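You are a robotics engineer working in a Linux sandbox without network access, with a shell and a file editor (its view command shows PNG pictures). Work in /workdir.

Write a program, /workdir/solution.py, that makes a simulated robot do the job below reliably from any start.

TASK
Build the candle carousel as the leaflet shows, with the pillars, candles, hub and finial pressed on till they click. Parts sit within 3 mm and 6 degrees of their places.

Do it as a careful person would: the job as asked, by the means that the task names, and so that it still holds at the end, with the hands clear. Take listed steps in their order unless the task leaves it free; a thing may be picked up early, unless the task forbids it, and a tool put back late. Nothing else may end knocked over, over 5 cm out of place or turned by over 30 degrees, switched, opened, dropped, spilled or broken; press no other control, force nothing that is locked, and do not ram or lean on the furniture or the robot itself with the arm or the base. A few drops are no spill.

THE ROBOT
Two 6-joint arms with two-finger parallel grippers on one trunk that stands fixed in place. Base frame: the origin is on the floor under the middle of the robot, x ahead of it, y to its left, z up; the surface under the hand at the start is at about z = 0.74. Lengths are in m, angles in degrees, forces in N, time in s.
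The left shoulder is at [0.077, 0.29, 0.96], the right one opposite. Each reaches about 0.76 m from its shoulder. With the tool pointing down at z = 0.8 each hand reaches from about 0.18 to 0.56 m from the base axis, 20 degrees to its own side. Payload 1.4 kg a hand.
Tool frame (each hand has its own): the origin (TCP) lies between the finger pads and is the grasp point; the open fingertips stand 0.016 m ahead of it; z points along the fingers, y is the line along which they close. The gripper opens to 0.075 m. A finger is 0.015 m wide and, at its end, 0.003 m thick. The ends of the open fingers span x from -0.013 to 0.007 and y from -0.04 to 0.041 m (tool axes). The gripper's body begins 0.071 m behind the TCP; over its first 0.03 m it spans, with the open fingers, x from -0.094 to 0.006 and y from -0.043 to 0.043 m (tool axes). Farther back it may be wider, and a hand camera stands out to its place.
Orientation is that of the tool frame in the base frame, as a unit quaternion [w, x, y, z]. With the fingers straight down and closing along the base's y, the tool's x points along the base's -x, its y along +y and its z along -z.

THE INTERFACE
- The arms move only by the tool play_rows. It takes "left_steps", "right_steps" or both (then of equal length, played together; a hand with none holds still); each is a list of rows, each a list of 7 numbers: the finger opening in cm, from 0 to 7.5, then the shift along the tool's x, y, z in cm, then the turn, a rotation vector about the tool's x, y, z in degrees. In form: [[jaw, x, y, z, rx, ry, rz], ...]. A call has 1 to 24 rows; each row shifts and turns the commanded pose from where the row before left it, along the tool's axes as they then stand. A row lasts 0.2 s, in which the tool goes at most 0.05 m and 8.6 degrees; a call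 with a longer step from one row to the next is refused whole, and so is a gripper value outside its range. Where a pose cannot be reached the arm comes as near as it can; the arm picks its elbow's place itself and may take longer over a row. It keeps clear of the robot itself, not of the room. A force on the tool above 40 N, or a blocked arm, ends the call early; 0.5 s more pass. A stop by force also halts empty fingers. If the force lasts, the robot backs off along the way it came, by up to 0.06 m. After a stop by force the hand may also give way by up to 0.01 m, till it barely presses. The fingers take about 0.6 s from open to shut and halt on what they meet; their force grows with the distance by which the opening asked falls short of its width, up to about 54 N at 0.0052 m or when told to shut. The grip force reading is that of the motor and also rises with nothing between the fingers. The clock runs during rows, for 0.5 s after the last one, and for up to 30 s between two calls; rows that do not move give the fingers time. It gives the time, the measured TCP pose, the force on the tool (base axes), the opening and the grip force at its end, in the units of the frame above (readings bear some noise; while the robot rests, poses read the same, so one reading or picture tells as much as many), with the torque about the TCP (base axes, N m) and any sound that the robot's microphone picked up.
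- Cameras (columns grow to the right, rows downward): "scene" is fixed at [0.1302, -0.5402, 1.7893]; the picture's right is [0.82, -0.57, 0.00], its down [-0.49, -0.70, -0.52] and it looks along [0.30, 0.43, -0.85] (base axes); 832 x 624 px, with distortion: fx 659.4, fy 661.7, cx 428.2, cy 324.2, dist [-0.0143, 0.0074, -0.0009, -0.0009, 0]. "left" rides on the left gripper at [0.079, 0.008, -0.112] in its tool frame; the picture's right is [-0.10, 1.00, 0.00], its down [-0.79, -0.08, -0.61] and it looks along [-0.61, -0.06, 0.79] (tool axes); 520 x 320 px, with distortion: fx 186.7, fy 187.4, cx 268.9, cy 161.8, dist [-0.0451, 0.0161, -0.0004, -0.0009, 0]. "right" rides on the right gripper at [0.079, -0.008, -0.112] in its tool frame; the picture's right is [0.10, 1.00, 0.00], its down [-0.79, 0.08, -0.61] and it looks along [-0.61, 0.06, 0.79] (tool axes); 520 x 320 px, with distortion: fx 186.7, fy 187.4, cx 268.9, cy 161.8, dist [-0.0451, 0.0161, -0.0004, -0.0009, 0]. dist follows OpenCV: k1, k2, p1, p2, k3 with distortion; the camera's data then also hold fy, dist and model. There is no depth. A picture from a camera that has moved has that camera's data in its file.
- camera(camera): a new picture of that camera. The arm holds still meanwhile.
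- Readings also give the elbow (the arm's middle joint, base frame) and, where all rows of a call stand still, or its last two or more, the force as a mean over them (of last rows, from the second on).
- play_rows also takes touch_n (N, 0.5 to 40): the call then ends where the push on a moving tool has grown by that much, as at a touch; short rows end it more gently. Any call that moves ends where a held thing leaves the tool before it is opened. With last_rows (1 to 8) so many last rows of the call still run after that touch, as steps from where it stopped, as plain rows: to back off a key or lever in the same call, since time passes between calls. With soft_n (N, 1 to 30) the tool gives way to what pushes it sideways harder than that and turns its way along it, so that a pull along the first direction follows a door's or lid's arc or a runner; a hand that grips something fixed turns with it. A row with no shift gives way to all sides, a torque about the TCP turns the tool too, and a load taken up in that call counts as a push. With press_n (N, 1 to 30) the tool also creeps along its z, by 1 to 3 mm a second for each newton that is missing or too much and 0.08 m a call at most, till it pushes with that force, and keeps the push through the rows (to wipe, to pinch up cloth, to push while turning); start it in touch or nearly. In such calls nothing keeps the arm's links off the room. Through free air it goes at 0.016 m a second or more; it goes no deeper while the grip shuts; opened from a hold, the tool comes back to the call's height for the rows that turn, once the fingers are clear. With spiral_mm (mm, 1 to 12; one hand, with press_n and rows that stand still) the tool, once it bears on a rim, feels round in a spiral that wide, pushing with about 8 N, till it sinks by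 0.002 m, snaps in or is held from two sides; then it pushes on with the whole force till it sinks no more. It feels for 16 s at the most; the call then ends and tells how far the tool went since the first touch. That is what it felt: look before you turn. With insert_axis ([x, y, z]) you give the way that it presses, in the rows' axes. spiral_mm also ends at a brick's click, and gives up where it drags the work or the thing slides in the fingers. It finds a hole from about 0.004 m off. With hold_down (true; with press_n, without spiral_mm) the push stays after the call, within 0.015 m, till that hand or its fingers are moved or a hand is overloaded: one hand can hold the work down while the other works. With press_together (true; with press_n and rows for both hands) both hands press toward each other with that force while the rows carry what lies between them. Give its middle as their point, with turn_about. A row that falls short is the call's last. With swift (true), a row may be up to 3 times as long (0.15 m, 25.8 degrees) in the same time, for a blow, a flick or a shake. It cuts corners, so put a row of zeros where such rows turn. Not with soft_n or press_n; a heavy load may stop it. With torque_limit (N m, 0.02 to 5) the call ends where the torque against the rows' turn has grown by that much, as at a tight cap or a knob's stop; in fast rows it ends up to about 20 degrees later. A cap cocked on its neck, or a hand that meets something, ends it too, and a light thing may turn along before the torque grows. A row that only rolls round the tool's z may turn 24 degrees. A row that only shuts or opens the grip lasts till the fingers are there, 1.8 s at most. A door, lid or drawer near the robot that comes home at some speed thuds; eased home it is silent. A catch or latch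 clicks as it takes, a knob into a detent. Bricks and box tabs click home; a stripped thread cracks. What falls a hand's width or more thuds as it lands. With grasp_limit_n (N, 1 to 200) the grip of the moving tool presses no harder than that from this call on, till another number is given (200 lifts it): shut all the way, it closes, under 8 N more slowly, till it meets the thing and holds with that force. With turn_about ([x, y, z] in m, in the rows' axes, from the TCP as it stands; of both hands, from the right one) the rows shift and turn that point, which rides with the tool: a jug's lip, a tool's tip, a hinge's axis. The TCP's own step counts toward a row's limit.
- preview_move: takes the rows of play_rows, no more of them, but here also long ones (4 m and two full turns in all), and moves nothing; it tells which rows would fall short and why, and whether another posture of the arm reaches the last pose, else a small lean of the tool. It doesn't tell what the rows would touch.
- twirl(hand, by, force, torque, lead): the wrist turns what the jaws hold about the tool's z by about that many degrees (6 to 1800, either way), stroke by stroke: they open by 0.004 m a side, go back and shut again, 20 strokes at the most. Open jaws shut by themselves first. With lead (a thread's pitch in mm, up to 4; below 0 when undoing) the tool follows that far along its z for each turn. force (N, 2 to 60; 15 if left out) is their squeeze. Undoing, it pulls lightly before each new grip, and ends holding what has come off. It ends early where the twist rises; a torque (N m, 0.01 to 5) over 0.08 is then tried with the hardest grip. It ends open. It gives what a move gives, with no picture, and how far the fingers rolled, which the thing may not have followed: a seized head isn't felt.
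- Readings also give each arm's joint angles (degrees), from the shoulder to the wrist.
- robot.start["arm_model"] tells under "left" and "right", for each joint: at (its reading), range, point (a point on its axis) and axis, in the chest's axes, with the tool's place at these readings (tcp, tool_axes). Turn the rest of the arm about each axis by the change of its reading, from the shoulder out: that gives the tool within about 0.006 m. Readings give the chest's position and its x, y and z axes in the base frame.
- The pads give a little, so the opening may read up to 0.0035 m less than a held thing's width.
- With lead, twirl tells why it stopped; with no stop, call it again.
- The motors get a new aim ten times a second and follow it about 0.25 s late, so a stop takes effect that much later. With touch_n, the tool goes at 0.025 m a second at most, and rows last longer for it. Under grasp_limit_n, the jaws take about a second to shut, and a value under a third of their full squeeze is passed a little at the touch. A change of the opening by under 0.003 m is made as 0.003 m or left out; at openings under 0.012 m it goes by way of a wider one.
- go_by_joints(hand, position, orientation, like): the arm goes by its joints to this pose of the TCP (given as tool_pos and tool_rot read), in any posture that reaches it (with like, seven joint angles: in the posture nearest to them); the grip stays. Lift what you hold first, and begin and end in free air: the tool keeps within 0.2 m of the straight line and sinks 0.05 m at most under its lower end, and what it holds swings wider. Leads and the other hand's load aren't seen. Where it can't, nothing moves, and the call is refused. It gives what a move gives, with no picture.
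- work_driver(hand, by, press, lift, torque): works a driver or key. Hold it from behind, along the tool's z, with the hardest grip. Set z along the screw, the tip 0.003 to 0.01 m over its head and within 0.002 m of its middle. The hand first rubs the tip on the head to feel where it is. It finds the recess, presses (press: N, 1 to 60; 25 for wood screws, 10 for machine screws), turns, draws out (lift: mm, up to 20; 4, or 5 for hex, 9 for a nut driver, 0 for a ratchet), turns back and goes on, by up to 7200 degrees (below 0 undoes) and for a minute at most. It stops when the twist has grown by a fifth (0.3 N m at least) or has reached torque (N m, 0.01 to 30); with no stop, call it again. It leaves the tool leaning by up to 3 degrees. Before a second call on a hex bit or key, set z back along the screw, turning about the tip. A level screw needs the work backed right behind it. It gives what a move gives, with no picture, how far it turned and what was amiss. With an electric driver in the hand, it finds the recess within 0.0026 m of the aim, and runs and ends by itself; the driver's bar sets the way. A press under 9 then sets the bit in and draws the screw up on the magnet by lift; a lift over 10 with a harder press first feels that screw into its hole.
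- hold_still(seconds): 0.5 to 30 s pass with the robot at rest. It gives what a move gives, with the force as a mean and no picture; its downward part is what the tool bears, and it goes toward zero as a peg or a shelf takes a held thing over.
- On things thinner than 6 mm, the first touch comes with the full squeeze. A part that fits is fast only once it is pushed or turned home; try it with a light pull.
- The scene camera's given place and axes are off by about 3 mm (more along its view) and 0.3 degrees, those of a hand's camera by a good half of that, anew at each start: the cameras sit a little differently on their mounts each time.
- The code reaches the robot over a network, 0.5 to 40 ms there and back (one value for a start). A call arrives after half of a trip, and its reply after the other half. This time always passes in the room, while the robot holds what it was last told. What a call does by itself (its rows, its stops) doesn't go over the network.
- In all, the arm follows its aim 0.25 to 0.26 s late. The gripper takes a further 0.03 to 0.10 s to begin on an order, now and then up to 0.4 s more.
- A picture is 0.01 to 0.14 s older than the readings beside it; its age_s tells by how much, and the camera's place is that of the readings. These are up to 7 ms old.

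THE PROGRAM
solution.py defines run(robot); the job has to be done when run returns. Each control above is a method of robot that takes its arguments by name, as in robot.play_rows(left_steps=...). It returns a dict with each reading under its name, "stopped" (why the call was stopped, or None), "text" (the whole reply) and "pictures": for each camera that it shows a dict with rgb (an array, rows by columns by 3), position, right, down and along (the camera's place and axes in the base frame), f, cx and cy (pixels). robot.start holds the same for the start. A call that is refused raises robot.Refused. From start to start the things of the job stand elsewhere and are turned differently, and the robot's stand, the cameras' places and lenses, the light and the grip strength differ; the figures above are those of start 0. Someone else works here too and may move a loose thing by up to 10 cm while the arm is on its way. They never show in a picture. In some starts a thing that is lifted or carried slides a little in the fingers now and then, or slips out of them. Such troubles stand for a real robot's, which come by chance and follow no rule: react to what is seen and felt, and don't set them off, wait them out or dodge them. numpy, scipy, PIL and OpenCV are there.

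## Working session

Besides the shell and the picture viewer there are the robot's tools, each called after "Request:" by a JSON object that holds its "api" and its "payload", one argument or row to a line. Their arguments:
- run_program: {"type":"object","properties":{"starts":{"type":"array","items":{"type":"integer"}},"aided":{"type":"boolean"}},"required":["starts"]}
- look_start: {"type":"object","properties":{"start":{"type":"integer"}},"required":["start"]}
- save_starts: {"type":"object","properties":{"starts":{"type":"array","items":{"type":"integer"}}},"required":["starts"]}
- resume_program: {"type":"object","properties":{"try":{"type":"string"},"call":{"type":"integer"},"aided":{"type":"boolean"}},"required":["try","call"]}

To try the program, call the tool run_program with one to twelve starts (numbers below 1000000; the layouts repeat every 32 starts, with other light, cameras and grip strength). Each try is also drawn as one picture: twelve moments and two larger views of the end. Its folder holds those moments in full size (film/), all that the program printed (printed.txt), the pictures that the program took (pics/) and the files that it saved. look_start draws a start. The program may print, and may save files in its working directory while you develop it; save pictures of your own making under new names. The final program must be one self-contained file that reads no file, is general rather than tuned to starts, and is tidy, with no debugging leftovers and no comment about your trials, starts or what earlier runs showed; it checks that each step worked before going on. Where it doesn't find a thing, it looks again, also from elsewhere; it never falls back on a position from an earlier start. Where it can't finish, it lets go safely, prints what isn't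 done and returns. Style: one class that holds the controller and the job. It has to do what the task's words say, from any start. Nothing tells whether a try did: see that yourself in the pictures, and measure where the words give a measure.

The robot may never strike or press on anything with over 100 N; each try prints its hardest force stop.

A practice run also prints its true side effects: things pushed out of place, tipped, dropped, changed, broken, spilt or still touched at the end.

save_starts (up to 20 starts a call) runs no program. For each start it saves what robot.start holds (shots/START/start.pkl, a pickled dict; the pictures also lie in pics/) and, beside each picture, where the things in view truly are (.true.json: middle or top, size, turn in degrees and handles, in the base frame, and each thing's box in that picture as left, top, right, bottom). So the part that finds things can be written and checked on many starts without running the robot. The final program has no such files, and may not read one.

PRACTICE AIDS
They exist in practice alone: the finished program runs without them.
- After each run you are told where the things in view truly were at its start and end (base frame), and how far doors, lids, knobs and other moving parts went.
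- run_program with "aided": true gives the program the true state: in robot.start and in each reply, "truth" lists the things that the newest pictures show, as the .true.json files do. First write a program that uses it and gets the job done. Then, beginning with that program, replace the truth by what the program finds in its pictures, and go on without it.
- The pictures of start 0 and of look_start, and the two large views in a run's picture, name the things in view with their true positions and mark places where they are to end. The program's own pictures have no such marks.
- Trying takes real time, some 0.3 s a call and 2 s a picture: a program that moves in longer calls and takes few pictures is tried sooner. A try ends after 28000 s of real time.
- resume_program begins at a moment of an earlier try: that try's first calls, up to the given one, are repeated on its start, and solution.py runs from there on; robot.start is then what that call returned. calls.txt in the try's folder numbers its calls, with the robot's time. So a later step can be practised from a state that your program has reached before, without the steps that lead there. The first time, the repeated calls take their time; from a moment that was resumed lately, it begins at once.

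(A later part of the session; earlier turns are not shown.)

```bash
cd /workdir; ls; wc -l src/*.py
```

```text
RESUME
__pycache__
build.py
calib0.pkl
calib1.pkl
collect.py
colours.py
data
dev.py
devshapes.py
exp.py
exp_press.py
explib.py
job.py
kin.py
lg.sh
mkworld.py
mock.py
mont.py
moves.py
old
params.json
pics
play.pkl
probe.pkl
probe2.pkl
prof.py
rect.py
runs
shapefit.py
shots
show.py
sol_dev.py
solution.py
src
src_v41
start0
t3.py
t4.py
t5.py
t6.py
t7.py
t8.py
t9.py
t_det.py
t_dz.py
t_h.py
t_k.py
t_mock.py
t_pl.py
t_plan.py
t_press.py
t_rep.py
t_rp.py
t_rt.py
t_view.py
topview.py
v
world0.pkl
    97 src/a2_kinematics.py
   113 src/a_geometry.py
    53 src/b2_parts.py
   158 src/b_shapes.py
   117 src/c_camera.py
   188 src/d2_detect.py
   148 src/d_fit.py
   131 src/e2_grips.py
   138 src/e_body.py
   323 src/f_control.py
   198 src/g_find.py
   216 src/h_plan.py
   378 src/i_job.py
  2258 total
```

```bash
cd /workdir; cat src/i_job.py | head -420
```

```text
    # ------------------------------------------------------------ handling

    def engage(self, arm, jaw):
        """Get the other arm out of the way and choose this one's opening."""
        self.park(self.other(arm))
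        arm.jaw = jaw

    def confirm(self, arm, part):
        """Look at a loose part from close by; it has to lie about where it was taken to."""
        expected, view = part.T, self.look(arm)
        self.review(view, part if part.kind in self.fallen else None)
        self.note("confirm", part.kind, "%.2f/%d" % agreement(view.cache["found"], part), part in self.things, gap(expected, part.T)[:3] / MM, gap(expected, part.T)[3:] / DEG)
        if part not in self.things or not alike(part.kind, expected, part.T):
            raise Trouble(f"the {part.kind} lies otherwise than expected")

    def lose(self, part):
        """Forget where a part is, so that it is looked for anew, lying in any way."""
        self.assume(part, part.T, None, FIRM)
        self.things = [thing for thing in self.things if thing is not part]
        self.fallen.add(part.kind)
        part.seat = None

    def grasp(self, move):
        """Shut the jaws on a part, if it lies as the move expects."""
        arm, part, grip, jaw = move.arm, move.part, move.grip, JAWS[move.part.kind]
        self.engage(arm, jaw)
        self.travel(arm, backed(part.T @ move.hold))
        self.confirm(arm, part)
        if np.isinf(self.rate(arm, part.T @ move.hold, jaw, self.solids(part), ease=1)):
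            raise Trouble(f"there is no room to grip the {part.kind}")
        self.glide(arm, part.T @ move.hold, 0.008)
        view = self.look(arm)
        self.note("near", "%.2f/%d" % agreement(view.cache["found"], part))
        if not part.seat and not shows(view, part, 0.25):
            self.glide(arm, backed(arm.hand.T))
            self.lose(part)
            raise Trouble(f"the {part.kind} is not between the jaws")
        self.settle(arm, part.T @ move.hold, 1 * MM, 1.2 * MM)
        point, held = apply(move.hold @ inv(grip.hold), grip.point), inv(arm.hand.T) @ part.T
        self.set_jaw(arm, 0)
        self.note("shut", round(arm.opening / MM, 1), round(grip.width / MM, 1), gap(part.T @ move.hold, arm.hand.T)[:3] / MM)
        if abs(arm.opening + PAD_GIVE - grip.width) > (5 * MM if grip.askew else 3.5 * MM):
            self.let_go(arm, jaw)
            raise Trouble(f"the jaws missed the {part.kind}")
        across = held[:3, 1] * np.sign(held[1, 1]) if part.kind == "vane" else unit(Y - held[:3, 2] * held[1, 2])
        R = (np.eye(3) if grip.askew and arm.opening > 10.3 * MM else swing(across, Y)) @ held[:3, :3]
        self.assume(part, arm.hand.T @ pose(apply(held, point) * (1, 0, 1) - R @ point, R), arm.hand,
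                    IN_HAND * (1 + grip.askew), point)
        arm.load = part

    def let_go(self, arm, jaw):
        arm.load = None
        self.set_jaw(arm, jaw)
        self.glide(arm, backed(arm.hand.T))

    def check_load(self, arm):
        """Look at what the hand holds and find it anew if it has slid. Tells whether it has stayed put."""
        part, before, view = arm.load, arm.load.local, self.look(arm)
        self.note("load", "%.2f/%d" % agreement(view.cache["found"], part))
        if not shows(view, part, 0.5):
            slides = self.rng.normal(size=(4000, 6)) * SLIDE * self.rng.uniform(0.2, 1, (4000, 1))
            poses = arm.hand.T @ nudged(pose(), slides) @ before
            canvas = make_canvas(view, [thing for thing in self.things if thing is not part] + self.robot_parts, self.table)
            self.things.remove(part)
            self.probe.kind, self.probe.shape = part.kind, part.shape
            still, sighting = self.sight(canvas, part.T, arm.hand, 0), self.best_sighting(canvas, poses, arm.hand, 0)
            self.things.append(part)
            self.note("SLID?", "%.2f %.2f" % (still.share, sighting.share), gap(before, inv(arm.hand.T) @ sighting.T)[:3] / MM if sighting.share else "", gap(before, inv(arm.hand.T) @ sighting.T)[3:] / DEG if sighting.share else "")
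            if sighting.share > max(still.share + 0.2, 0.6):
                T = nearest_turn(sighting.T, part.T, SYMMETRY.get(part.kind))
                self.assume(part, T, arm.hand, IN_HAND, apply(inv(T), arm.hand.T[:3, 3]))
                self.align(view)
        change = gap(before, part.local)
        return np.linalg.norm(change[:3]) < 4 * MM and np.linalg.norm(change[3:]) < 5 * DEG

    def carrying(self, arm, T, near):
        """The tool's pose, close to `near`, that gives the load pose T or one that is as good."""
        return nearest_turn(T, near @ arm.load.local, KEYED.get(arm.load.kind)) @ inv(arm.load.local)

    def bear(self, arm, tool, force):
        """The command that presses the load down with this force while the tool is at that pose."""
        return straining(arm, tool, apply(tool, arm.load.local[:3, 3]), force)

    def descend(self, arm, tool, depth):
        """Lower the load in small steps to so far past the pose of its first touch. Returns how deep it got."""
        tip = apply(arm.load.local, TIPS.get(arm.load.kind, np.zeros(3)))
        lag, force, height = gap(arm.hand.anchor, arm.command)[:3], 0.0, np.inf
        trace = []
        for _ in range(30):
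            miss = apply(arm.hand.T, tip) - apply(tool, tip)
            stuck, height = miss[2] > height - 0.6 * MM, miss[2]
            trace.append("%.1f,%.1f,%.1f/%.0f" % (*(miss / MM), force))
            if height < -depth or stuck and (force > 3 or height < min(2 * MM - depth, -SUNK)):
                break
            step = 3.5 * MM if 3 * MM - depth < height < -4 * MM else 2 * MM
            if height > 2.5 * MM:
                lag -= np.r_[0.7 * miss[:2], stuck * 1.5 * MM]
                step -= min(np.linalg.norm(miss[:2]) / 2, 1 * MM)
            else:
                force = force + 1.1 if stuck else force / 2
            self.play(arm, line(arm.command, pose(lag) @ self.bear(arm, raised(tool, height - step), force), 0.008))
        self.note("down", len(trace), *[t for t in trace if float(t.split(",")[2].split("/")[0]) < 3.5])
        return -height

    def enter(self, arm, mouth, near, depth):
        """Bring the load to the pose at which it first touches, and dab about there till it sinks in."""
        for aim in SEARCH:
            self.glide(arm, self.carrying(arm, raised(mouth.T, 9 * MM), near), 0.006)
            self.check_load(arm)
            tool = pose(aim) @ self.carrying(arm, mouth.T, near)
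            if self.descend(arm, tool, depth) > SUNK:
                return
            self.pull(arm, raised(tool, 14 * MM))
            self.jostle(mouth.host)
            self.loosen(arm.load, IN_HAND / 2)
        raise Trouble(f"the {arm.load.kind} would not go in")

    def pull(self, arm, tool):
        """Raise the load to this pose of the tool against friction."""
        for force in (0.7, 1.5, 3):
            self.play(arm, line(arm.command, self.bear(arm, tool, -force), 0.015))
            if arm.hand.T[2, 3] > tool[2, 3] - 1.5 * MM:
                break

    def jostle(self, thing):
        """Allow for what a touch does to the thing and to those that bear it."""
        while thing is not None:
            self.loosen(thing, PLAY.get(thing.kind, FIRM) if thing.play is None else thing.play)
            thing = thing.parent

    def push_home(self, arm, place, near, clicks, tries=4):
        """Press the load down onto its seat; if it has to click, harder and harder till so many parts have."""
        upright = self.carrying(arm, pose(arm.load.T[:3, 3], place.T[:3, :3]), near)
        self.note("home", (arm.load.T[:3, 3] - place.T[:3, 3]) / MM, gap(upright, arm.hand.T)[3:] / DEG)
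        if place.force:
            self.press(arm, upright, arm.load.T[:3, 3], place.force + 4 * np.arange(tries if place.clicks else 1), clicks)
        self.jostle(place.host)

    def press(self, arm, tool, point, forces, clicks):
        """Bear down at a point with one force after the other, till so many parts have clicked home."""
        for force in np.minimum(forces, 28):
            up, down = (np.linspace(1, force, min(most, round(force / step) + 2))[1:] for most, step in ((14, 1.5), (9, 2.5)))
            self.play(arm, list(straining(arm, tool, point, np.r_[up, force, force, down[-2::-1], 0.5])), pressing=True)
            self.note("push", force, gap(tool, arm.hand.T)[:3] / MM, self.clicks - clicks)
            if self.clicks >= clicks:
                break

    def pin(self, part, place):
        """Take a part to stand on the axis of its place; its height stays to be measured."""
        seen = inv(place.T) @ part.T
        play = PLAY.get(part.kind, FIRM) if part.play is None else part.play
        self.assume(part, raised(nearest_turn(place.T, part.T, KEYED.get(part.kind)), seen[2, 3]), place.host,
                    np.maximum(play, spread(0, 0, 1.5, 2)), TIPS.get(part.kind, np.zeros(3)))

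    def release(self, arm, place, clicked):
        """Let go of the load, and count it as built in if it has clicked or is seen to sit in a seat."""
        part = arm.load
        if place.host is None:
            self.suppose(part, nearest_turn(place.T, part.T, KEYED.get(part.kind)))
        else:
            self.pin(part, place)
        if place in self.seats["yoke"]:
            self.first("turntable").play = GUIDED
            self.pin(self.first("turntable"), self.seats["turntable"][0])
        self.let_go(arm, arm.opening + JAW_PLAY)
        view = self.picture(arm)
        if place in self.seats["turntable"] + self.seats["hub"]:
            self.find_spin(view, part, math.pi / len(SYMMETRY[part.kind]))
        self.align(view)
        height = (inv(place.T) @ part.T)[2, 3]
        self.note("RELEASED", part.kind, "%.2f/%d" % agreement(view.cache["found"], part), (inv(place.T) @ part.T)[:3, 3] / MM, "tilt %.1f" % (tilt_of(inv(place.T) @ part.T) / DEG))
        if place in self.seats[part.kind] and (clicked or shows(view, part, 0.3) and height < 2.5 * MM):
            part.seat, self.setbacks = place, 0
            self.pressings.setdefault(part, (0.1 if part.kind == "pillar" else 1.5) * clicked)
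        elif not shows(view, part, 0.3):
            self.lose(part)
        self.review(view)

    def deliver(self, arm, wish=None):
        """Put the load at the place wished for, or else wherever it can be gripped anew."""
        for _ in range(3):
            place, near = self.destination(arm, wish)
            mouths = [Place(place.host, raised(place.at, place.depth))]
            if place in self.seats["yoke"]:
                rod = self.first("turntable")
                mouths.insert(0, Place(rod, inv(rod.T) @ pose(apply(rod.T, ROD_TOP), place.T[:3, :3])))
            self.travel(arm, self.carrying(arm, raised(mouths[0].T, 25 * MM), near))
            self.loosen(arm.load, IN_HAND)
            if self.check_load(arm):
                break
        clicks = self.clicks
        if place.host is None:
            self.glide(arm, self.carrying(arm, raised(place.T, 4 * MM), near), 0.006)
            self.play(arm, line(arm.command, self.bear(arm, self.carrying(arm, place.T, near), 1), 0.003))
        else:
            self.look()
            for mouth in mouths:
                self.enter(arm, mouth, near, place.depth - 2.7 * MM)
            clicks = self.clicks
            self.push_home(arm, place, near, clicks + 1)
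        self.release(arm, place, place.clicks and self.clicks > clicks)

    def draw_out(self, arm, holder):
        """Rock the load up out of its hole, and see that it has not wedged there and taken the holder along."""
        part, start, beat = arm.load, arm.hand.T, np.arange(1, 25)
        upright = pose(part.T[:3, 3], swing(part.T[:3, 2], Z) @ part.T[:3, :3])
        for rock in (1.2 * DEG, 2.5 * DEG, 4 * DEG):
            rocking = rock * np.c_[np.cos(beat), np.sin(beat)] * np.minimum(np.minimum(beat, 24 - beat) / 3, 1)[:, None]
            tools = nudged(upright, np.c_[np.outer(beat * 0.8 * MM, Z), rocking, 0 * beat]) @ inv(part.local)
            self.play(arm, [self.bear(arm, tool, -1) for tool in tools])
            self.jostle(holder)
            view = self.look(arm)
            self.note("DRAWN", holder.kind, "%.2f/%d" % agreement(view.cache["found"], holder), gap(start, arm.hand.T)[:3] / MM, gap(tools[-1], arm.hand.T)[3:] / DEG)
            if shows(view, holder, 0.3):
                return
            self.glide(arm, start, 0.005)
        self.suppose(part, part.T, holder)
        self.let_go(arm, JAWS[part.kind])
        raise Trouble(f"the {part.kind} sticks in the {holder.kind}")

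    def carry(self, move):
        """Take a part to the place that a move names."""
        self.note("MOVE", move.part.kind, move.arm.name, "cost %.1f" % move.cost, "from", move.part.T[:3, 3] / MM, "to", move.place.host.kind if move.place.host else "table", move.place.T[:3, 3] / MM, "grip", move.grip.point / MM, move.grip.hold[:3, 2].round(2), "askew" * bool(move.grip.becomes))
        arm, holder = move.arm, move.part.parent
        self.grasp(move)
        if holder is None:
            self.glide(arm, raised(arm.hand.T, HOVER), 0.008)
            self.check_load(arm)
        else:
            self.draw_out(arm, holder)
            self.glide(arm, raised(arm.hand.T, HOVER - 10 * MM), 0.008)
        self.deliver(arm, move.place)

    def turn_rotor(self, kind, turn):
        """Push one of the rotor's trees or vanes along with a fingertip."""
        move, rotor = self.plan_poke(kind, turn), self.first("turntable")
        self.note("POKE", kind, round(turn / DEG), "cost %.1f" % move.cost)
        if move.arm is None:
            raise Trouble("the rotor cannot be turned")
        arm, (lead, touch) = move.arm, np.copysign(POKES[kind][2:], turn)
        offset = move.hold[:3, 3] - self.poke_point(move.part, -lead)
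        self.engage(arm, 0)
        self.travel(arm, raised(move.hold, HOVER))
        self.look(arm)
        angles = np.r_[np.linspace(-lead, turn - touch, math.ceil(abs(turn + lead) / (5 * DEG))), turn - 0.8 * lead]
        tools = pose(offset + [self.poke_point(move.part, angle) for angle in angles], move.hold[:3, :3])
        self.glide(arm, tools[0], 0.008)
        self.settle(arm, tools[0], 2 * MM, 2 * MM)
        self.play(arm, list(reading_for(arm, tools)))
        self.glide(arm, raised(arm.hand.T, HOVER))
        rotor.anchor = rotor.anchor @ spin(turn)
        view = self.picture(arm)
        self.find_spin(view, rotor, 21 * DEG)
        self.align(view)

    def drag(self, move):
        """Slide a part that cannot be gripped where it lies under a fingertip to a better place."""
        part = move.part
        self.note("DRAG", part.kind, move.arm.name, part.T[:3, 3] / MM, move.place.T[:3, 3] / MM, (part.T @ move.hold)[:3, 2].round(2))
        arm, shift = move.arm, pose(move.place.T[:3, 3] - part.T[:3, 3])
        self.engage(arm, 0)
        self.travel(arm, raised(part.T @ move.hold, HOVER))
        self.confirm(arm, part)
        start = raised(part.T @ move.hold, -2 * MM)
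        self.glide(arm, raised(start, 8 * MM), 0.008)
        self.settle(arm, raised(start, 8 * MM), 2 * MM, 4 * MM)
        tools = [start] * 3 + line(start, shift @ start, 0.008)
        self.play(arm, line(arm.command, straining(arm, start, apply(start, FINGERTIP), 0), 0.008)
                  + [straining(arm, tool, apply(tool, FINGERTIP), min(2 + k, 4)) for k, tool in enumerate(tools)])
        self.play(arm, line(arm.command, reading_for(arm, raised(shift @ start, HOVER)), 0.012))
        self.suppose(part, shift @ part.T)
        self.review(self.look(arm))

    # ------------------------------------------------------------ the job

    def clicking(self):
        """The built-in parts that have to be clicked home."""
        return [thing for thing in self.kit if thing.seat and thing.seat.clicks]

    def press_again(self):
        """Press once more on the part that is likeliest not to be home, since one is heard not to be."""
        part, yoke, enough = min(self.clicking(), key=self.pressings.get), self.first("yoke"), len(self.clicking())
        self.note("REPRESS", part.kind, part.T[:3, 3] / MM, self.clicks, enough)
        self.pressings[part] += 1
        self.review(self.look())
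        if part.kind == "pillar" and yoke.seat:
            return self.press_through_yoke(part)
        start = self.station(part, self.spot(part))
        move = self.cheapest(part, start, [start], [0])
        if move.arm:
            self.grasp(move)
            self.push_home(move.arm, part.seat, move.arm.hand.T, self.clicks + 1, 3)
            self.release(move.arm, part.seat, True)

    def press_through_yoke(self, pillar):
        """Press a pillar home with a fingertip on the yoke's arm above it."""
        base = self.first("base")
        point = apply(base.T, pillar.seat.at[:3, 3] * (0.92, 0.92, 0) + YOKE_TOP * Z)
        turns = sorted(wrap(ALL_ROUND), key=abs) if len(self.vacant("vane")) < 6 else [0]
        move = next((replace(move, turn=turn) for turn in turns
                     if (move := self.stroke([(point + 2 * MM * Z, self.solids(turn=turn))])).cost < np.inf), None)
        if move is None:
            raise Trouble("no finger gets at the yoke")
        if move.turn:
            self.pressings[pillar] -= 0.7
            return self.turn_rotor("vane", np.clip(move.turn, -POKE, POKE))
        self.engage(move.arm, 0)
        self.travel(move.arm, backed(move.hold))
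        self.look(move.arm)
        move.hold[:3, 3] += apply(base.T, pillar.seat.at[:3, 3] * (0.92, 0.92, 0) + YOKE_TOP * Z) - point
        self.glide(move.arm, raised(move.hold, 3 * MM), 0.008)
        self.settle(move.arm, raised(move.hold, 2 * MM), 1.5 * MM, 2 * MM)
        self.press(move.arm, raised(move.arm.hand.T, -3 * MM), point, pillar.seat.force + np.array([2, 7]), self.clicks + 1)
        self.glide(move.arm, backed(raised(move.hold, 6 * MM)), 0.008)
        self.jostle(self.first("yoke"))

    def advance(self, kind):
        """Do the next thing toward seating a part of this kind."""
        self.review(self.look())
        parts = [thing for thing in self.loose() if thing.kind == kind]
        if not parts:
            return self.search(kind, 10)
        move = kind in ("turntable", "pillar", "yoke") and self.clearing() or self.choose(parts)
        if move.part is None:
            part = parts[self.rng.integers(len(parts))]
            move = self.plan_drag(part)
        if move.part is None:
            self.lose(part)
            raise Trouble(f"the hands cannot get at the {kind}")
        if move.grip is None:
            self.drag(move)
        elif move.turn:
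            self.turn_rotor(POKED[kind], np.clip(move.turn, -POKE, POKE))
        else:
            self.carry(move)

    def recover(self):
        """Get the hands empty and into free air after a setback."""
        for arm in self.arms:
            if arm.load and arm.opening < EMPTY:
                self.lose(arm.load)
                arm.load = None
            elif arm.load:
                self.glide(arm, raised(arm.hand.T, HOVER), 0.008, pressing=True)
                self.check_load(arm)
                self.deliver(arm)

    def build(self):
        self.survey()
        self.setbacks = pressings = 0
        for _ in range(200):
            kind = next((kind for kind in SEATS if self.vacant(kind)), None)
            self.note("STEP", kind)
            try:
                self.recover()
                if self.clicks < len(self.clicking()) and pressings < 15:
                    pressings += 1
                    self.press_again()
                elif kind:
                    self.advance(kind)
                else:
                    break
            except Trouble as trouble:
                self.note("TROUBLE", trouble)
                self.setbacks += 1
                print("Setback:", trouble)
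            if self.setbacks > 10:
                break

    def run(self):
        try:
            self.build()
        except Trouble as trouble:
            print("Giving up:", trouble)
        for arm in self.arms:
            self.park(arm)
        left = [f"{len(self.vacant(kind))} x {kind}" for kind in SEATS if self.vacant(kind)]
        print("Not built in: " + ", ".join(left) if left else "All parts are built in.")
```

```bash
cd /workdir; cat src/a_geometry.py src/a2_kinematics.py src/e2_grips.py
```

```text
import functools
import math
from dataclasses import dataclass, field, replace

import cv2
import numpy as np
from scipy.spatial import ConvexHull
from scipy.spatial.transform import Rotation

MM = 1e-3
DEG = math.pi / 180
X, Y, Z = np.eye(3)
HANDS = ("left", "right")

# ---------------------------------------------------------------- poses


def unit(v):
    return v / np.maximum(np.linalg.norm(v, axis=-1, keepdims=True), 1e-12)


def within(v, length):
    """The vector, shortened to that length if it is longer."""
    return unit(v) * min(np.linalg.norm(v), length)


def skew(v):
    return np.cross(np.eye(3), np.asarray(v, float)[..., None, :])


def rot(v):
    """Rotation matrices of rotation vectors."""
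    v = np.asarray(v, float)
    return cv2.Rodrigues(v)[0] if v.ndim == 1 else Rotation.from_rotvec(v.reshape(-1, 3)).as_matrix().reshape(
        v.shape + (3,))


def rotvec(R):
    return Rotation.from_matrix(R).as_rotvec()


def pose(p=(0, 0, 0), R=np.eye(3)):
    """Homogeneous poses from positions and rotation matrices."""
    p = np.asarray(p)
    T = np.zeros(max(p.shape[:-1], R.shape[:-2], key=len) + (4, 4))
    T[..., :3, :3], T[..., :3, 3], T[..., 3, 3] = R, p, 1
    return T


def inv(T):
    return pose(-T[:3, :3].T @ T[:3, 3], T[:3, :3].T)


def apply(T, points):
    return np.asarray(points) @ T[:3, :3].T + T[:3, 3]


def about(axis, angles):
    """Rotation matrices about a unit axis."""
    k, angles = skew(axis), np.asarray(angles)[..., None, None]
    return np.eye(3) + np.sin(angles) * k + (1 - np.cos(angles)) * (k @ k)


def spin(angle):
    return pose(R=about(Z, angle))


def nudged(T, d):
    """T shifted by d[:3] and turned about its own origin by d[3:], in the outer axes."""
    return pose(T[..., :3, 3] + d[..., :3], rot(d[..., 3:]) @ T[..., :3, :3])


def gap(A, B):
    """The nudge that takes pose A to pose B."""
    return np.r_[B[:3, 3] - A[:3, 3], rotvec(B[:3, :3] @ A[:3, :3].T)]


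def line(start, end, stride):
    """Poses in even steps along the straight way from one pose to another."""
    way = gap(start, end)
    count = math.ceil(max(np.linalg.norm(way[:3]) / stride, np.linalg.norm(way[3:]) / min(6 * stride, 0.145), 0.5))
    return list(nudged(start, np.linspace(0, 1, count + 1)[1:, None] * way))


def raised(T, height):
    return pose(Z * height) @ T


def swing(a, b):
    """The smallest rotation that takes direction a to direction b."""
    axis = np.cross(a, b)
    return rot(unit(axis) * math.atan2(np.linalg.norm(axis), a @ b))


def yaw_of(T):
    return math.atan2(T[1, 0], T[0, 0])


def tilt_of(T):
    return math.acos(np.clip(T[2, 2], -1, 1))


def wrap(angle, period=2 * math.pi):
    return (angle + period / 2) % period - period / 2


def polar(radius, angle, z=0.0):
    return np.array([radius * math.cos(angle), radius * math.sin(angle), z])


def hand_axes(heading, pitch=0.0):
    """Tool axes with level jaws; a positive pitch swings the fingers from down toward the heading."""
    return about(Z, heading) @ about(-Y, pitch) @ np.diag([-1.0, 1, -1])
from a_geometry import *
# ---------------------------------------------------------------- arm kinematics

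SIDE = {"left": -1, "right": 1}
SHOULDER = np.array([0.0201, 0, 0.0409])                    # from the first joint
UPPER_ARM, FOREARM, WRIST_LINK = 0.264, np.array([0.245, 0, 0.06]), 0.0741
WRIST_TO_TCP = np.array([0.0441, 0, 0.1663])                # tool axes
FLANGE_TO_TOOL = np.array([[0, 0, 1], [0, 1, 0], [-1, 0, 0.0]])
JOINT_RANGE = np.array([(-110, 110), (-30, 118), (2, 175), (-88, 88), (2, 178), (-118, 118)]) * DEG


def linkage(arm, q):
    """Points and axes of the six joints, and the tool's pose, for an array of joint angles."""
    side, q = SIDE[arm.name], np.moveaxis(q, -1, 0)
    turret = about(Z, side * q[0])
    upper = turret @ about(Y, q[1])
    fore = upper @ about(Y, q[2] - math.pi / 2)
    link = fore @ about(Y, q[3])
    wrist = link @ about(Z, -side * (q[4] - math.pi / 2))
    tool = wrist @ about(X, side * q[5]) @ FLANGE_TO_TOOL
    shoulder = arm.foot + turret @ SHOULDER
    elbow = shoulder + UPPER_ARM * upper[..., 2]
    knuckle = elbow + fore @ FOREARM
    centre = knuckle + WRIST_LINK * link[..., 0]
    points = np.stack([arm.foot + 0 * centre, shoulder, elbow, knuckle, centre, centre], -2)
    axes = np.stack([side * turret[..., 2], *[turret[..., 1]] * 3, -side * link[..., 2], side * wrist[..., 0]], -2)
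    return points, axes, pose(centre + tool @ WRIST_TO_TCP, tool)


def joints_for(arm, T):
    """Joint angles for an array of tool poses, and how far (rad) they stay from limits and full stretch."""
    side = SIDE[arm.name]
    centre = T[..., :3, 3] - T[..., :3, :3] @ WRIST_TO_TCP - arm.foot
    heading = np.arctan2(centre[..., 1], centre[..., 0])
    M = about(Z, -heading) @ T[..., :3, :3] @ FLANGE_TO_TOOL.T
    pitch, swivel = np.arctan2(-M[..., 2, 0], M[..., 0, 0]), np.arcsin(np.clip(M[..., 1, 0], -1, 1))
    roll = np.arctan2(-M[..., 1, 2], M[..., 1, 1])
    out = np.hypot(centre[..., 0], centre[..., 1]) - SHOULDER[0] - WRIST_LINK * np.cos(pitch)
    up = centre[..., 2] - SHOULDER[2] + WRIST_LINK * np.sin(pitch)
    length, kink = np.linalg.norm(FOREARM), math.atan2(FOREARM[2], FOREARM[0])
    cosine = (out ** 2 + up ** 2 - UPPER_ARM ** 2 - length ** 2) / (2 * UPPER_ARM * length)
    bend = np.arccos(np.clip(cosine, -1, 1))
    q2 = np.arctan2(out, up) - np.arctan2(length * np.sin(bend), UPPER_ARM + length * np.cos(bend))
    q3 = bend + kink
    q = np.stack([side * heading, q2, q3, pitch - q2 - q3 + math.pi / 2, math.pi / 2 - side * swivel, side * roll], -1)
    room = np.minimum(q - JOINT_RANGE[:, 0], JOINT_RANGE[:, 1] - q).min(-1)
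    return q, np.minimum(room, np.where(cosine < 1, 0.5 * (bend - 12 * DEG), -cosine))


# The readings miss joint offsets, sag under the arm's weight, offsets of tool and foot, and a passing slack.
LINK_MASSES = ((2, 0.65), (3, 0.6), (4, 0.35), (5, 0.7))     # the joint at which each lies, kg
SAG = np.array([0, 0, 0.5, 1.0]) * DEG                      # per N m, joints 2 to 5
SLACK = np.r_[[0.7 * MM] * 3, [0.25 * DEG] * 3]
ARM_SPREAD = np.r_[np.array([1, 1, 1, 2.5, 2.5, 2.5]) * DEG, np.array([0.15, 0.2, 1, 1.5]) * DEG,
                   [1.5 * MM] * 3, [0.5 * DEG] * 3, [5 * MM] * 3, [0.4 * DEG] * 3, SLACK]


def error_basis(arm, q):
    """How each of the errors above nudges the tool at these joint angles."""
    points, axes, T = linkage(arm, q)
    tcp, R = T[..., :3, 3], T[..., :3, :3]
    jacobian = np.concatenate([np.cross(axes, tcp[..., None, :] - points), axes], -1).swapaxes(-1, -2)
    centres = np.concatenate([points[..., :5, :], (tcp - R @ [0.044, 0, 0.1])[..., None, :]], -2)
    torque = sum((np.cross(centres[..., at, None, :] - points, -9.81 * mass * Z) * axes).sum(-1) * (np.arange(6) < at)
                 for at, mass in LINK_MASSES)
    tool, foot, same = (np.tile(np.eye(6), q.shape[:-1] + (1, 1)) for _ in range(3))
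    tool[..., :3, :3] = tool[..., 3:, 3:] = R
    foot[..., :3, 3:] = -skew(tcp - arm.foot)
    return np.concatenate([jacobian, (jacobian * torque[..., None, :])[..., 1:5], tool, foot, same], -1)


def reading_for(arm, T):
    """What the arm reads when its tool truly has the poses T."""
    reading = T
    for _ in range(2):
        reading = nudged(T, -error_basis(arm, joints_for(arm, reading)[0]) @ arm.hand.error)
    return reading


GIVE = np.array([0.75, 0.75, 0.75, 6.3, 6.3, 6.3]) * DEG     # of the soft joints, per N m


def straining(arm, tool, point, force):
    """The commands under which the soft arm, its tool truly at this pose, bears straight down at a point."""
    points, axes, _ = linkage(arm, joints_for(arm, tool)[0])
    torques = np.multiply.outer(force, np.cross(point - points, axes)[:, 2])
    return linkage(arm, joints_for(arm, reading_for(arm, tool))[0] + torques * GIVE)[2]


def softness(arm, q):
    """How far the command has to lead the tool for each newton that it bears down with."""
    points, axes, T = linkage(arm, q)
    return np.cross(T[..., None, :3, 3] - points, axes)[..., 2] ** 2 @ GIVE


def tool_pose(reply, name):
    return pose(reply[name + "_tool_pos"], Rotation.from_quat(np.roll(reply[name + "_tool_rot"], -1)).as_matrix())
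from e_body import *
# ---------------------------------------------------------------- ways to hold the parts, and their places

PITCHES = np.arange(-130, 131, 10) * DEG
JAW_PLAY, PAD_GIVE = 14 * MM, 1.3 * MM
FINGERTIP = np.array([-1, 0, 16]) * MM
HOVER = 40 * MM
ROD_TOP, ROD_OVER_PEGS, YOKE_TOP = 197 * MM * Z, 45 * MM, 157 * MM
KEYED = {kind: SYMMETRY[kind] for kind in ("vane", "yoke")}     # the other parts fit however they are spun


@dataclass(eq=False)
class Grip:
    """The tool's pose in the part's frame, the point between the pads, the part's width there, and a penalty.

    Jaws that shut a little askew on a square bar roll it, so that the grip becomes another. More askew they
    hold it by its edges, which only serves to move it about on the table.
    """
    hold: np.ndarray
    point: np.ndarray
    width: float
    cost: float
    askew: bool = False
    becomes: "Grip" = None


def grips_at(point, width, depth, cost=0.0, heading=0.0, roll=0.0):
    """Grips at all pitches on a point (mm) that lies `depth` ahead of the TCP."""
    point = np.array(point) * MM
    holds = pose(point, about(X, roll) @ hand_axes(heading, PITCHES)) @ pose((2 * MM, 0, -depth * MM))
    return [Grip(hold, point, width * MM, cost, roll != 0) for hold in holds]


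def vane_grips():
    grips = []
    for heading in (0, math.pi):
        for x, depth, cost in ((8, 9, 0), (8, 12, 0.3), (21, 9, 0.3), (21, 12, 0.6), (34, 13, 1.5)):
            square = grips_at((x, 0, 5.4), 9.8, depth, cost, heading)[6:21]
            grips += square
            for side in (-1, 1) if depth > 9 else ():
                rolling = grips_at((x, 0, 5.4), 9.8, depth, cost + 0.8, heading, side * 15 * DEG)[6:21]
                grips += [replace(grip, becomes=other) for grip, other in zip(rolling, square)]
                grips += grips_at((x, 0, 5.4), 13.8, depth, cost + 0.8, heading, side * 30 * DEG)[6:21]
    return grips


def yoke_grips():
    grips = [grip for heading in ALL_ROUND[:8] for grip in grips_at((0, 0, 19), 27.4, 9, 0, heading)]
    grips += [grip for turn in (-90, 90) for grip in grips_at((0, 45, 7), 29.6, 11, 0.8, turn * DEG)]
    return grips + [grip for heading in ALL_ROUND for grip in grips_at((0, 73, 6), 28, 12, 3, heading)[7:20]]


GRIPS = {
    "turntable": grips_at((0, 0, 100), 14.2, 3) + grips_at((0, 0, 123), 16.2, 3, 0.1) + grips_at((0, 0, 165), 7.4, 3, 0.6),
    "tree": grips_at((0, 0, 24), 24, 7) + grips_at((0, 0, 37), 22, 7, 0.3) + grips_at((0, 0, 22), 24, 11.5, 0.6),
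    "pillar": grips_at((0, 0, 85), 15.8, 3) + grips_at((0, 0, 110), 16.5, 3, 0.3) + grips_at((0, 0, 78), 16.4, 12, 1),
    "candle": grips_at((0, 0, 45), 13.8, 3) + grips_at((0, 0, 57), 13.8, 6, 0.3) + grips_at((0, 0, 45), 13.8, 13, 1),
    "yoke": yoke_grips(),
    "hub": grips_at((0, 0, 20), 56, 7),
    "vane": vane_grips(),
    "finial": grips_at((0, 0, 21), 18.6, 7) + grips_at((0, 0, 21), 18.6, 10.5, 0.2) + grips_at((0, 0, 20), 18.6, 13, 0.8),
}
JAWS = {kind: min(max(grip.width for grip in grips if not grip.askew) + JAW_PLAY, 0.075) for kind, grips in GRIPS.items()}


@functools.cache
def grip_table(kind):
    """For each grip on a kind of part: its penalty, and the index of the grip that it becomes."""
    index = {grip: k for k, grip in enumerate(GRIPS[kind])}
    return np.array([grip.cost for grip in index]), np.array([index[grip.becomes or grip] for grip in index])


def backed(tools, distance=HOVER):
    return tools @ pose(-distance * Z)


@dataclass(eq=False)
class Place:
    """A pose for a part on a host (or on the table), reached `depth` below its first touch and with some force."""
    host: Frame
    at: np.ndarray
    depth: float = 0
    force: float = 1

    @property
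    def clicks(self):
        return self.force > 6

    @property
    def T(self):
        return self.at if self.host is None else self.host.T @ self.at


def spots(places, z):
    return [pose(np.array([*place, z]) * MM) for place in places]


# In the leaflet's order: what bears each kind of part, where, how deep it goes in, and how hard it is pushed.
SEATS = {"turntable": ("base", spots([(0, 0)], 4.3), 20 * MM, 1),
         "tree": ("turntable", list(spin(THIRDS) @ spots(TREE_SPOTS[:1], 24.2)), 8.3 * MM, 1),
         "pillar": ("base", spots(PILLAR_SPOTS, 6.6), 8.8 * MM, 13),
         "candle": ("base", spots(CUP_SPOTS, 19), 12 * MM, 16),
         "yoke": ("base", spots([(0, 0)], 147.3), 9.8 * MM, 0),
         "hub": ("turntable", spots([(0, 0)], 186.5), 11.8 * MM, 20),
         "vane": ("hub", list(spin(SIXTHS) @ spots([(18.9, 0)], 29.2)), 12 * MM, 2.5),
         "finial": ("hub", spots([(0, 0)], 29.2), 11.5 * MM, 12)}
SUNK = 4.5 * MM     # how deep a part is surely in its hole
POKED = {"tree": "tree", "vane": "vane", "finial": "vane"}     # by what the rotor is turned for each kind of part
# In the host's frame: the radius and height at which a fingertip pokes, and its lead at the start and at the touch.
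POKES = {"tree": (38 * MM, 37 * MM, 55 * DEG, 28 * DEG), "vane": (50 * MM, 27 * MM, 28 * DEG, 11 * DEG)}
HANDLES = {"vane": np.array([(68, 0, 5), (95, 0, 5)]) * MM, "yoke": np.array([polar(55, a + 90 * DEG) for a in THIRDS]) * MM}
OUTLINE = make_shape(lathe([(0, 115), (92, 106), (92, 88), (172, 88), (172, 28), (214, 28), (214, 130), (240, 130)], DARK), [], 20)
SOCKET_DEPTHS = {"pillar": 8.5 * MM, "tree": 8.6 * MM, "candle": 13 * MM, "turntable": 23 * MM, "vane": 12 * MM}
# Roll and pitch in which a part can be set down on the table, with a penalty.
STANDS = {"turntable": [(0, 25, 3)], "tree": [(0, 97.5, 1)], "pillar": [(0, 90, 3)], "candle": [(0, 0, 1), (0, 90, 3)],
          "yoke": [(0, 0, 0)], "hub": [(0, 0, 0)], "vane": [(-30, 8, 0)], "finial": [(0, 0, 1), (0, 85, 1)]}

TIPS = {"vane": -12 * MM * Z}
SEARCH = [polar(1.1 * MM * math.sqrt(k), 2.4 * k) for k in (0, 0, *range(2, 18))]
IN_HAND = np.array([1 * MM, 0.4 * MM, 1 * MM, 1 * DEG, 2.5 * DEG, 1 * DEG])
SLIDE = np.array([9 * MM, 0, 9 * MM, 0, 20 * DEG, 0])
GUIDED = spread(0.2, 0.1, 0.1, 3)      # the turntable's play under the yoke
FIRM = spread(0.2, 0.15, 0.1, 0.3)
PLAY = {"base": spread(0.7, 0, 0, 0.4), "turntable": spread(0.2, 1.5, 0.1, 3), "tree": spread(0.3, 1.5, 0.1, 1),
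        "yoke": spread(0.5, 0.3, 0.3, 0.4), "vane": spread(0.3, 1.5, 0.2, 2), "candle": spread(0.2, 0.5, 0.1, 1),
        "finial": spread(0.2, 1, 0.1, 1)} | dict.fromkeys(("tray", "rack", "block"), spread(2, 0, 0, 1.5))

# Tool axes in which a shut gripper may touch things, and the lowest point of its tips in each.
TOUCHES = (hand_axes(ALL_ROUND[:, None, None], PITCHES[13:21, None]) @ about(Z, np.arange(-2, 3) * 45 * DEG)).reshape(-1, 3, 3)
TIP_BALLS = TOUCHES @ hand_balls(0)[hand_balls(0)[:, 2] > 14 * MM, :3].T
TOUCH_POINTS = TIP_BALLS[np.arange(len(TOUCHES)), :, TIP_BALLS[:, 2].argmin(1)] - 2 * MM * Z
```

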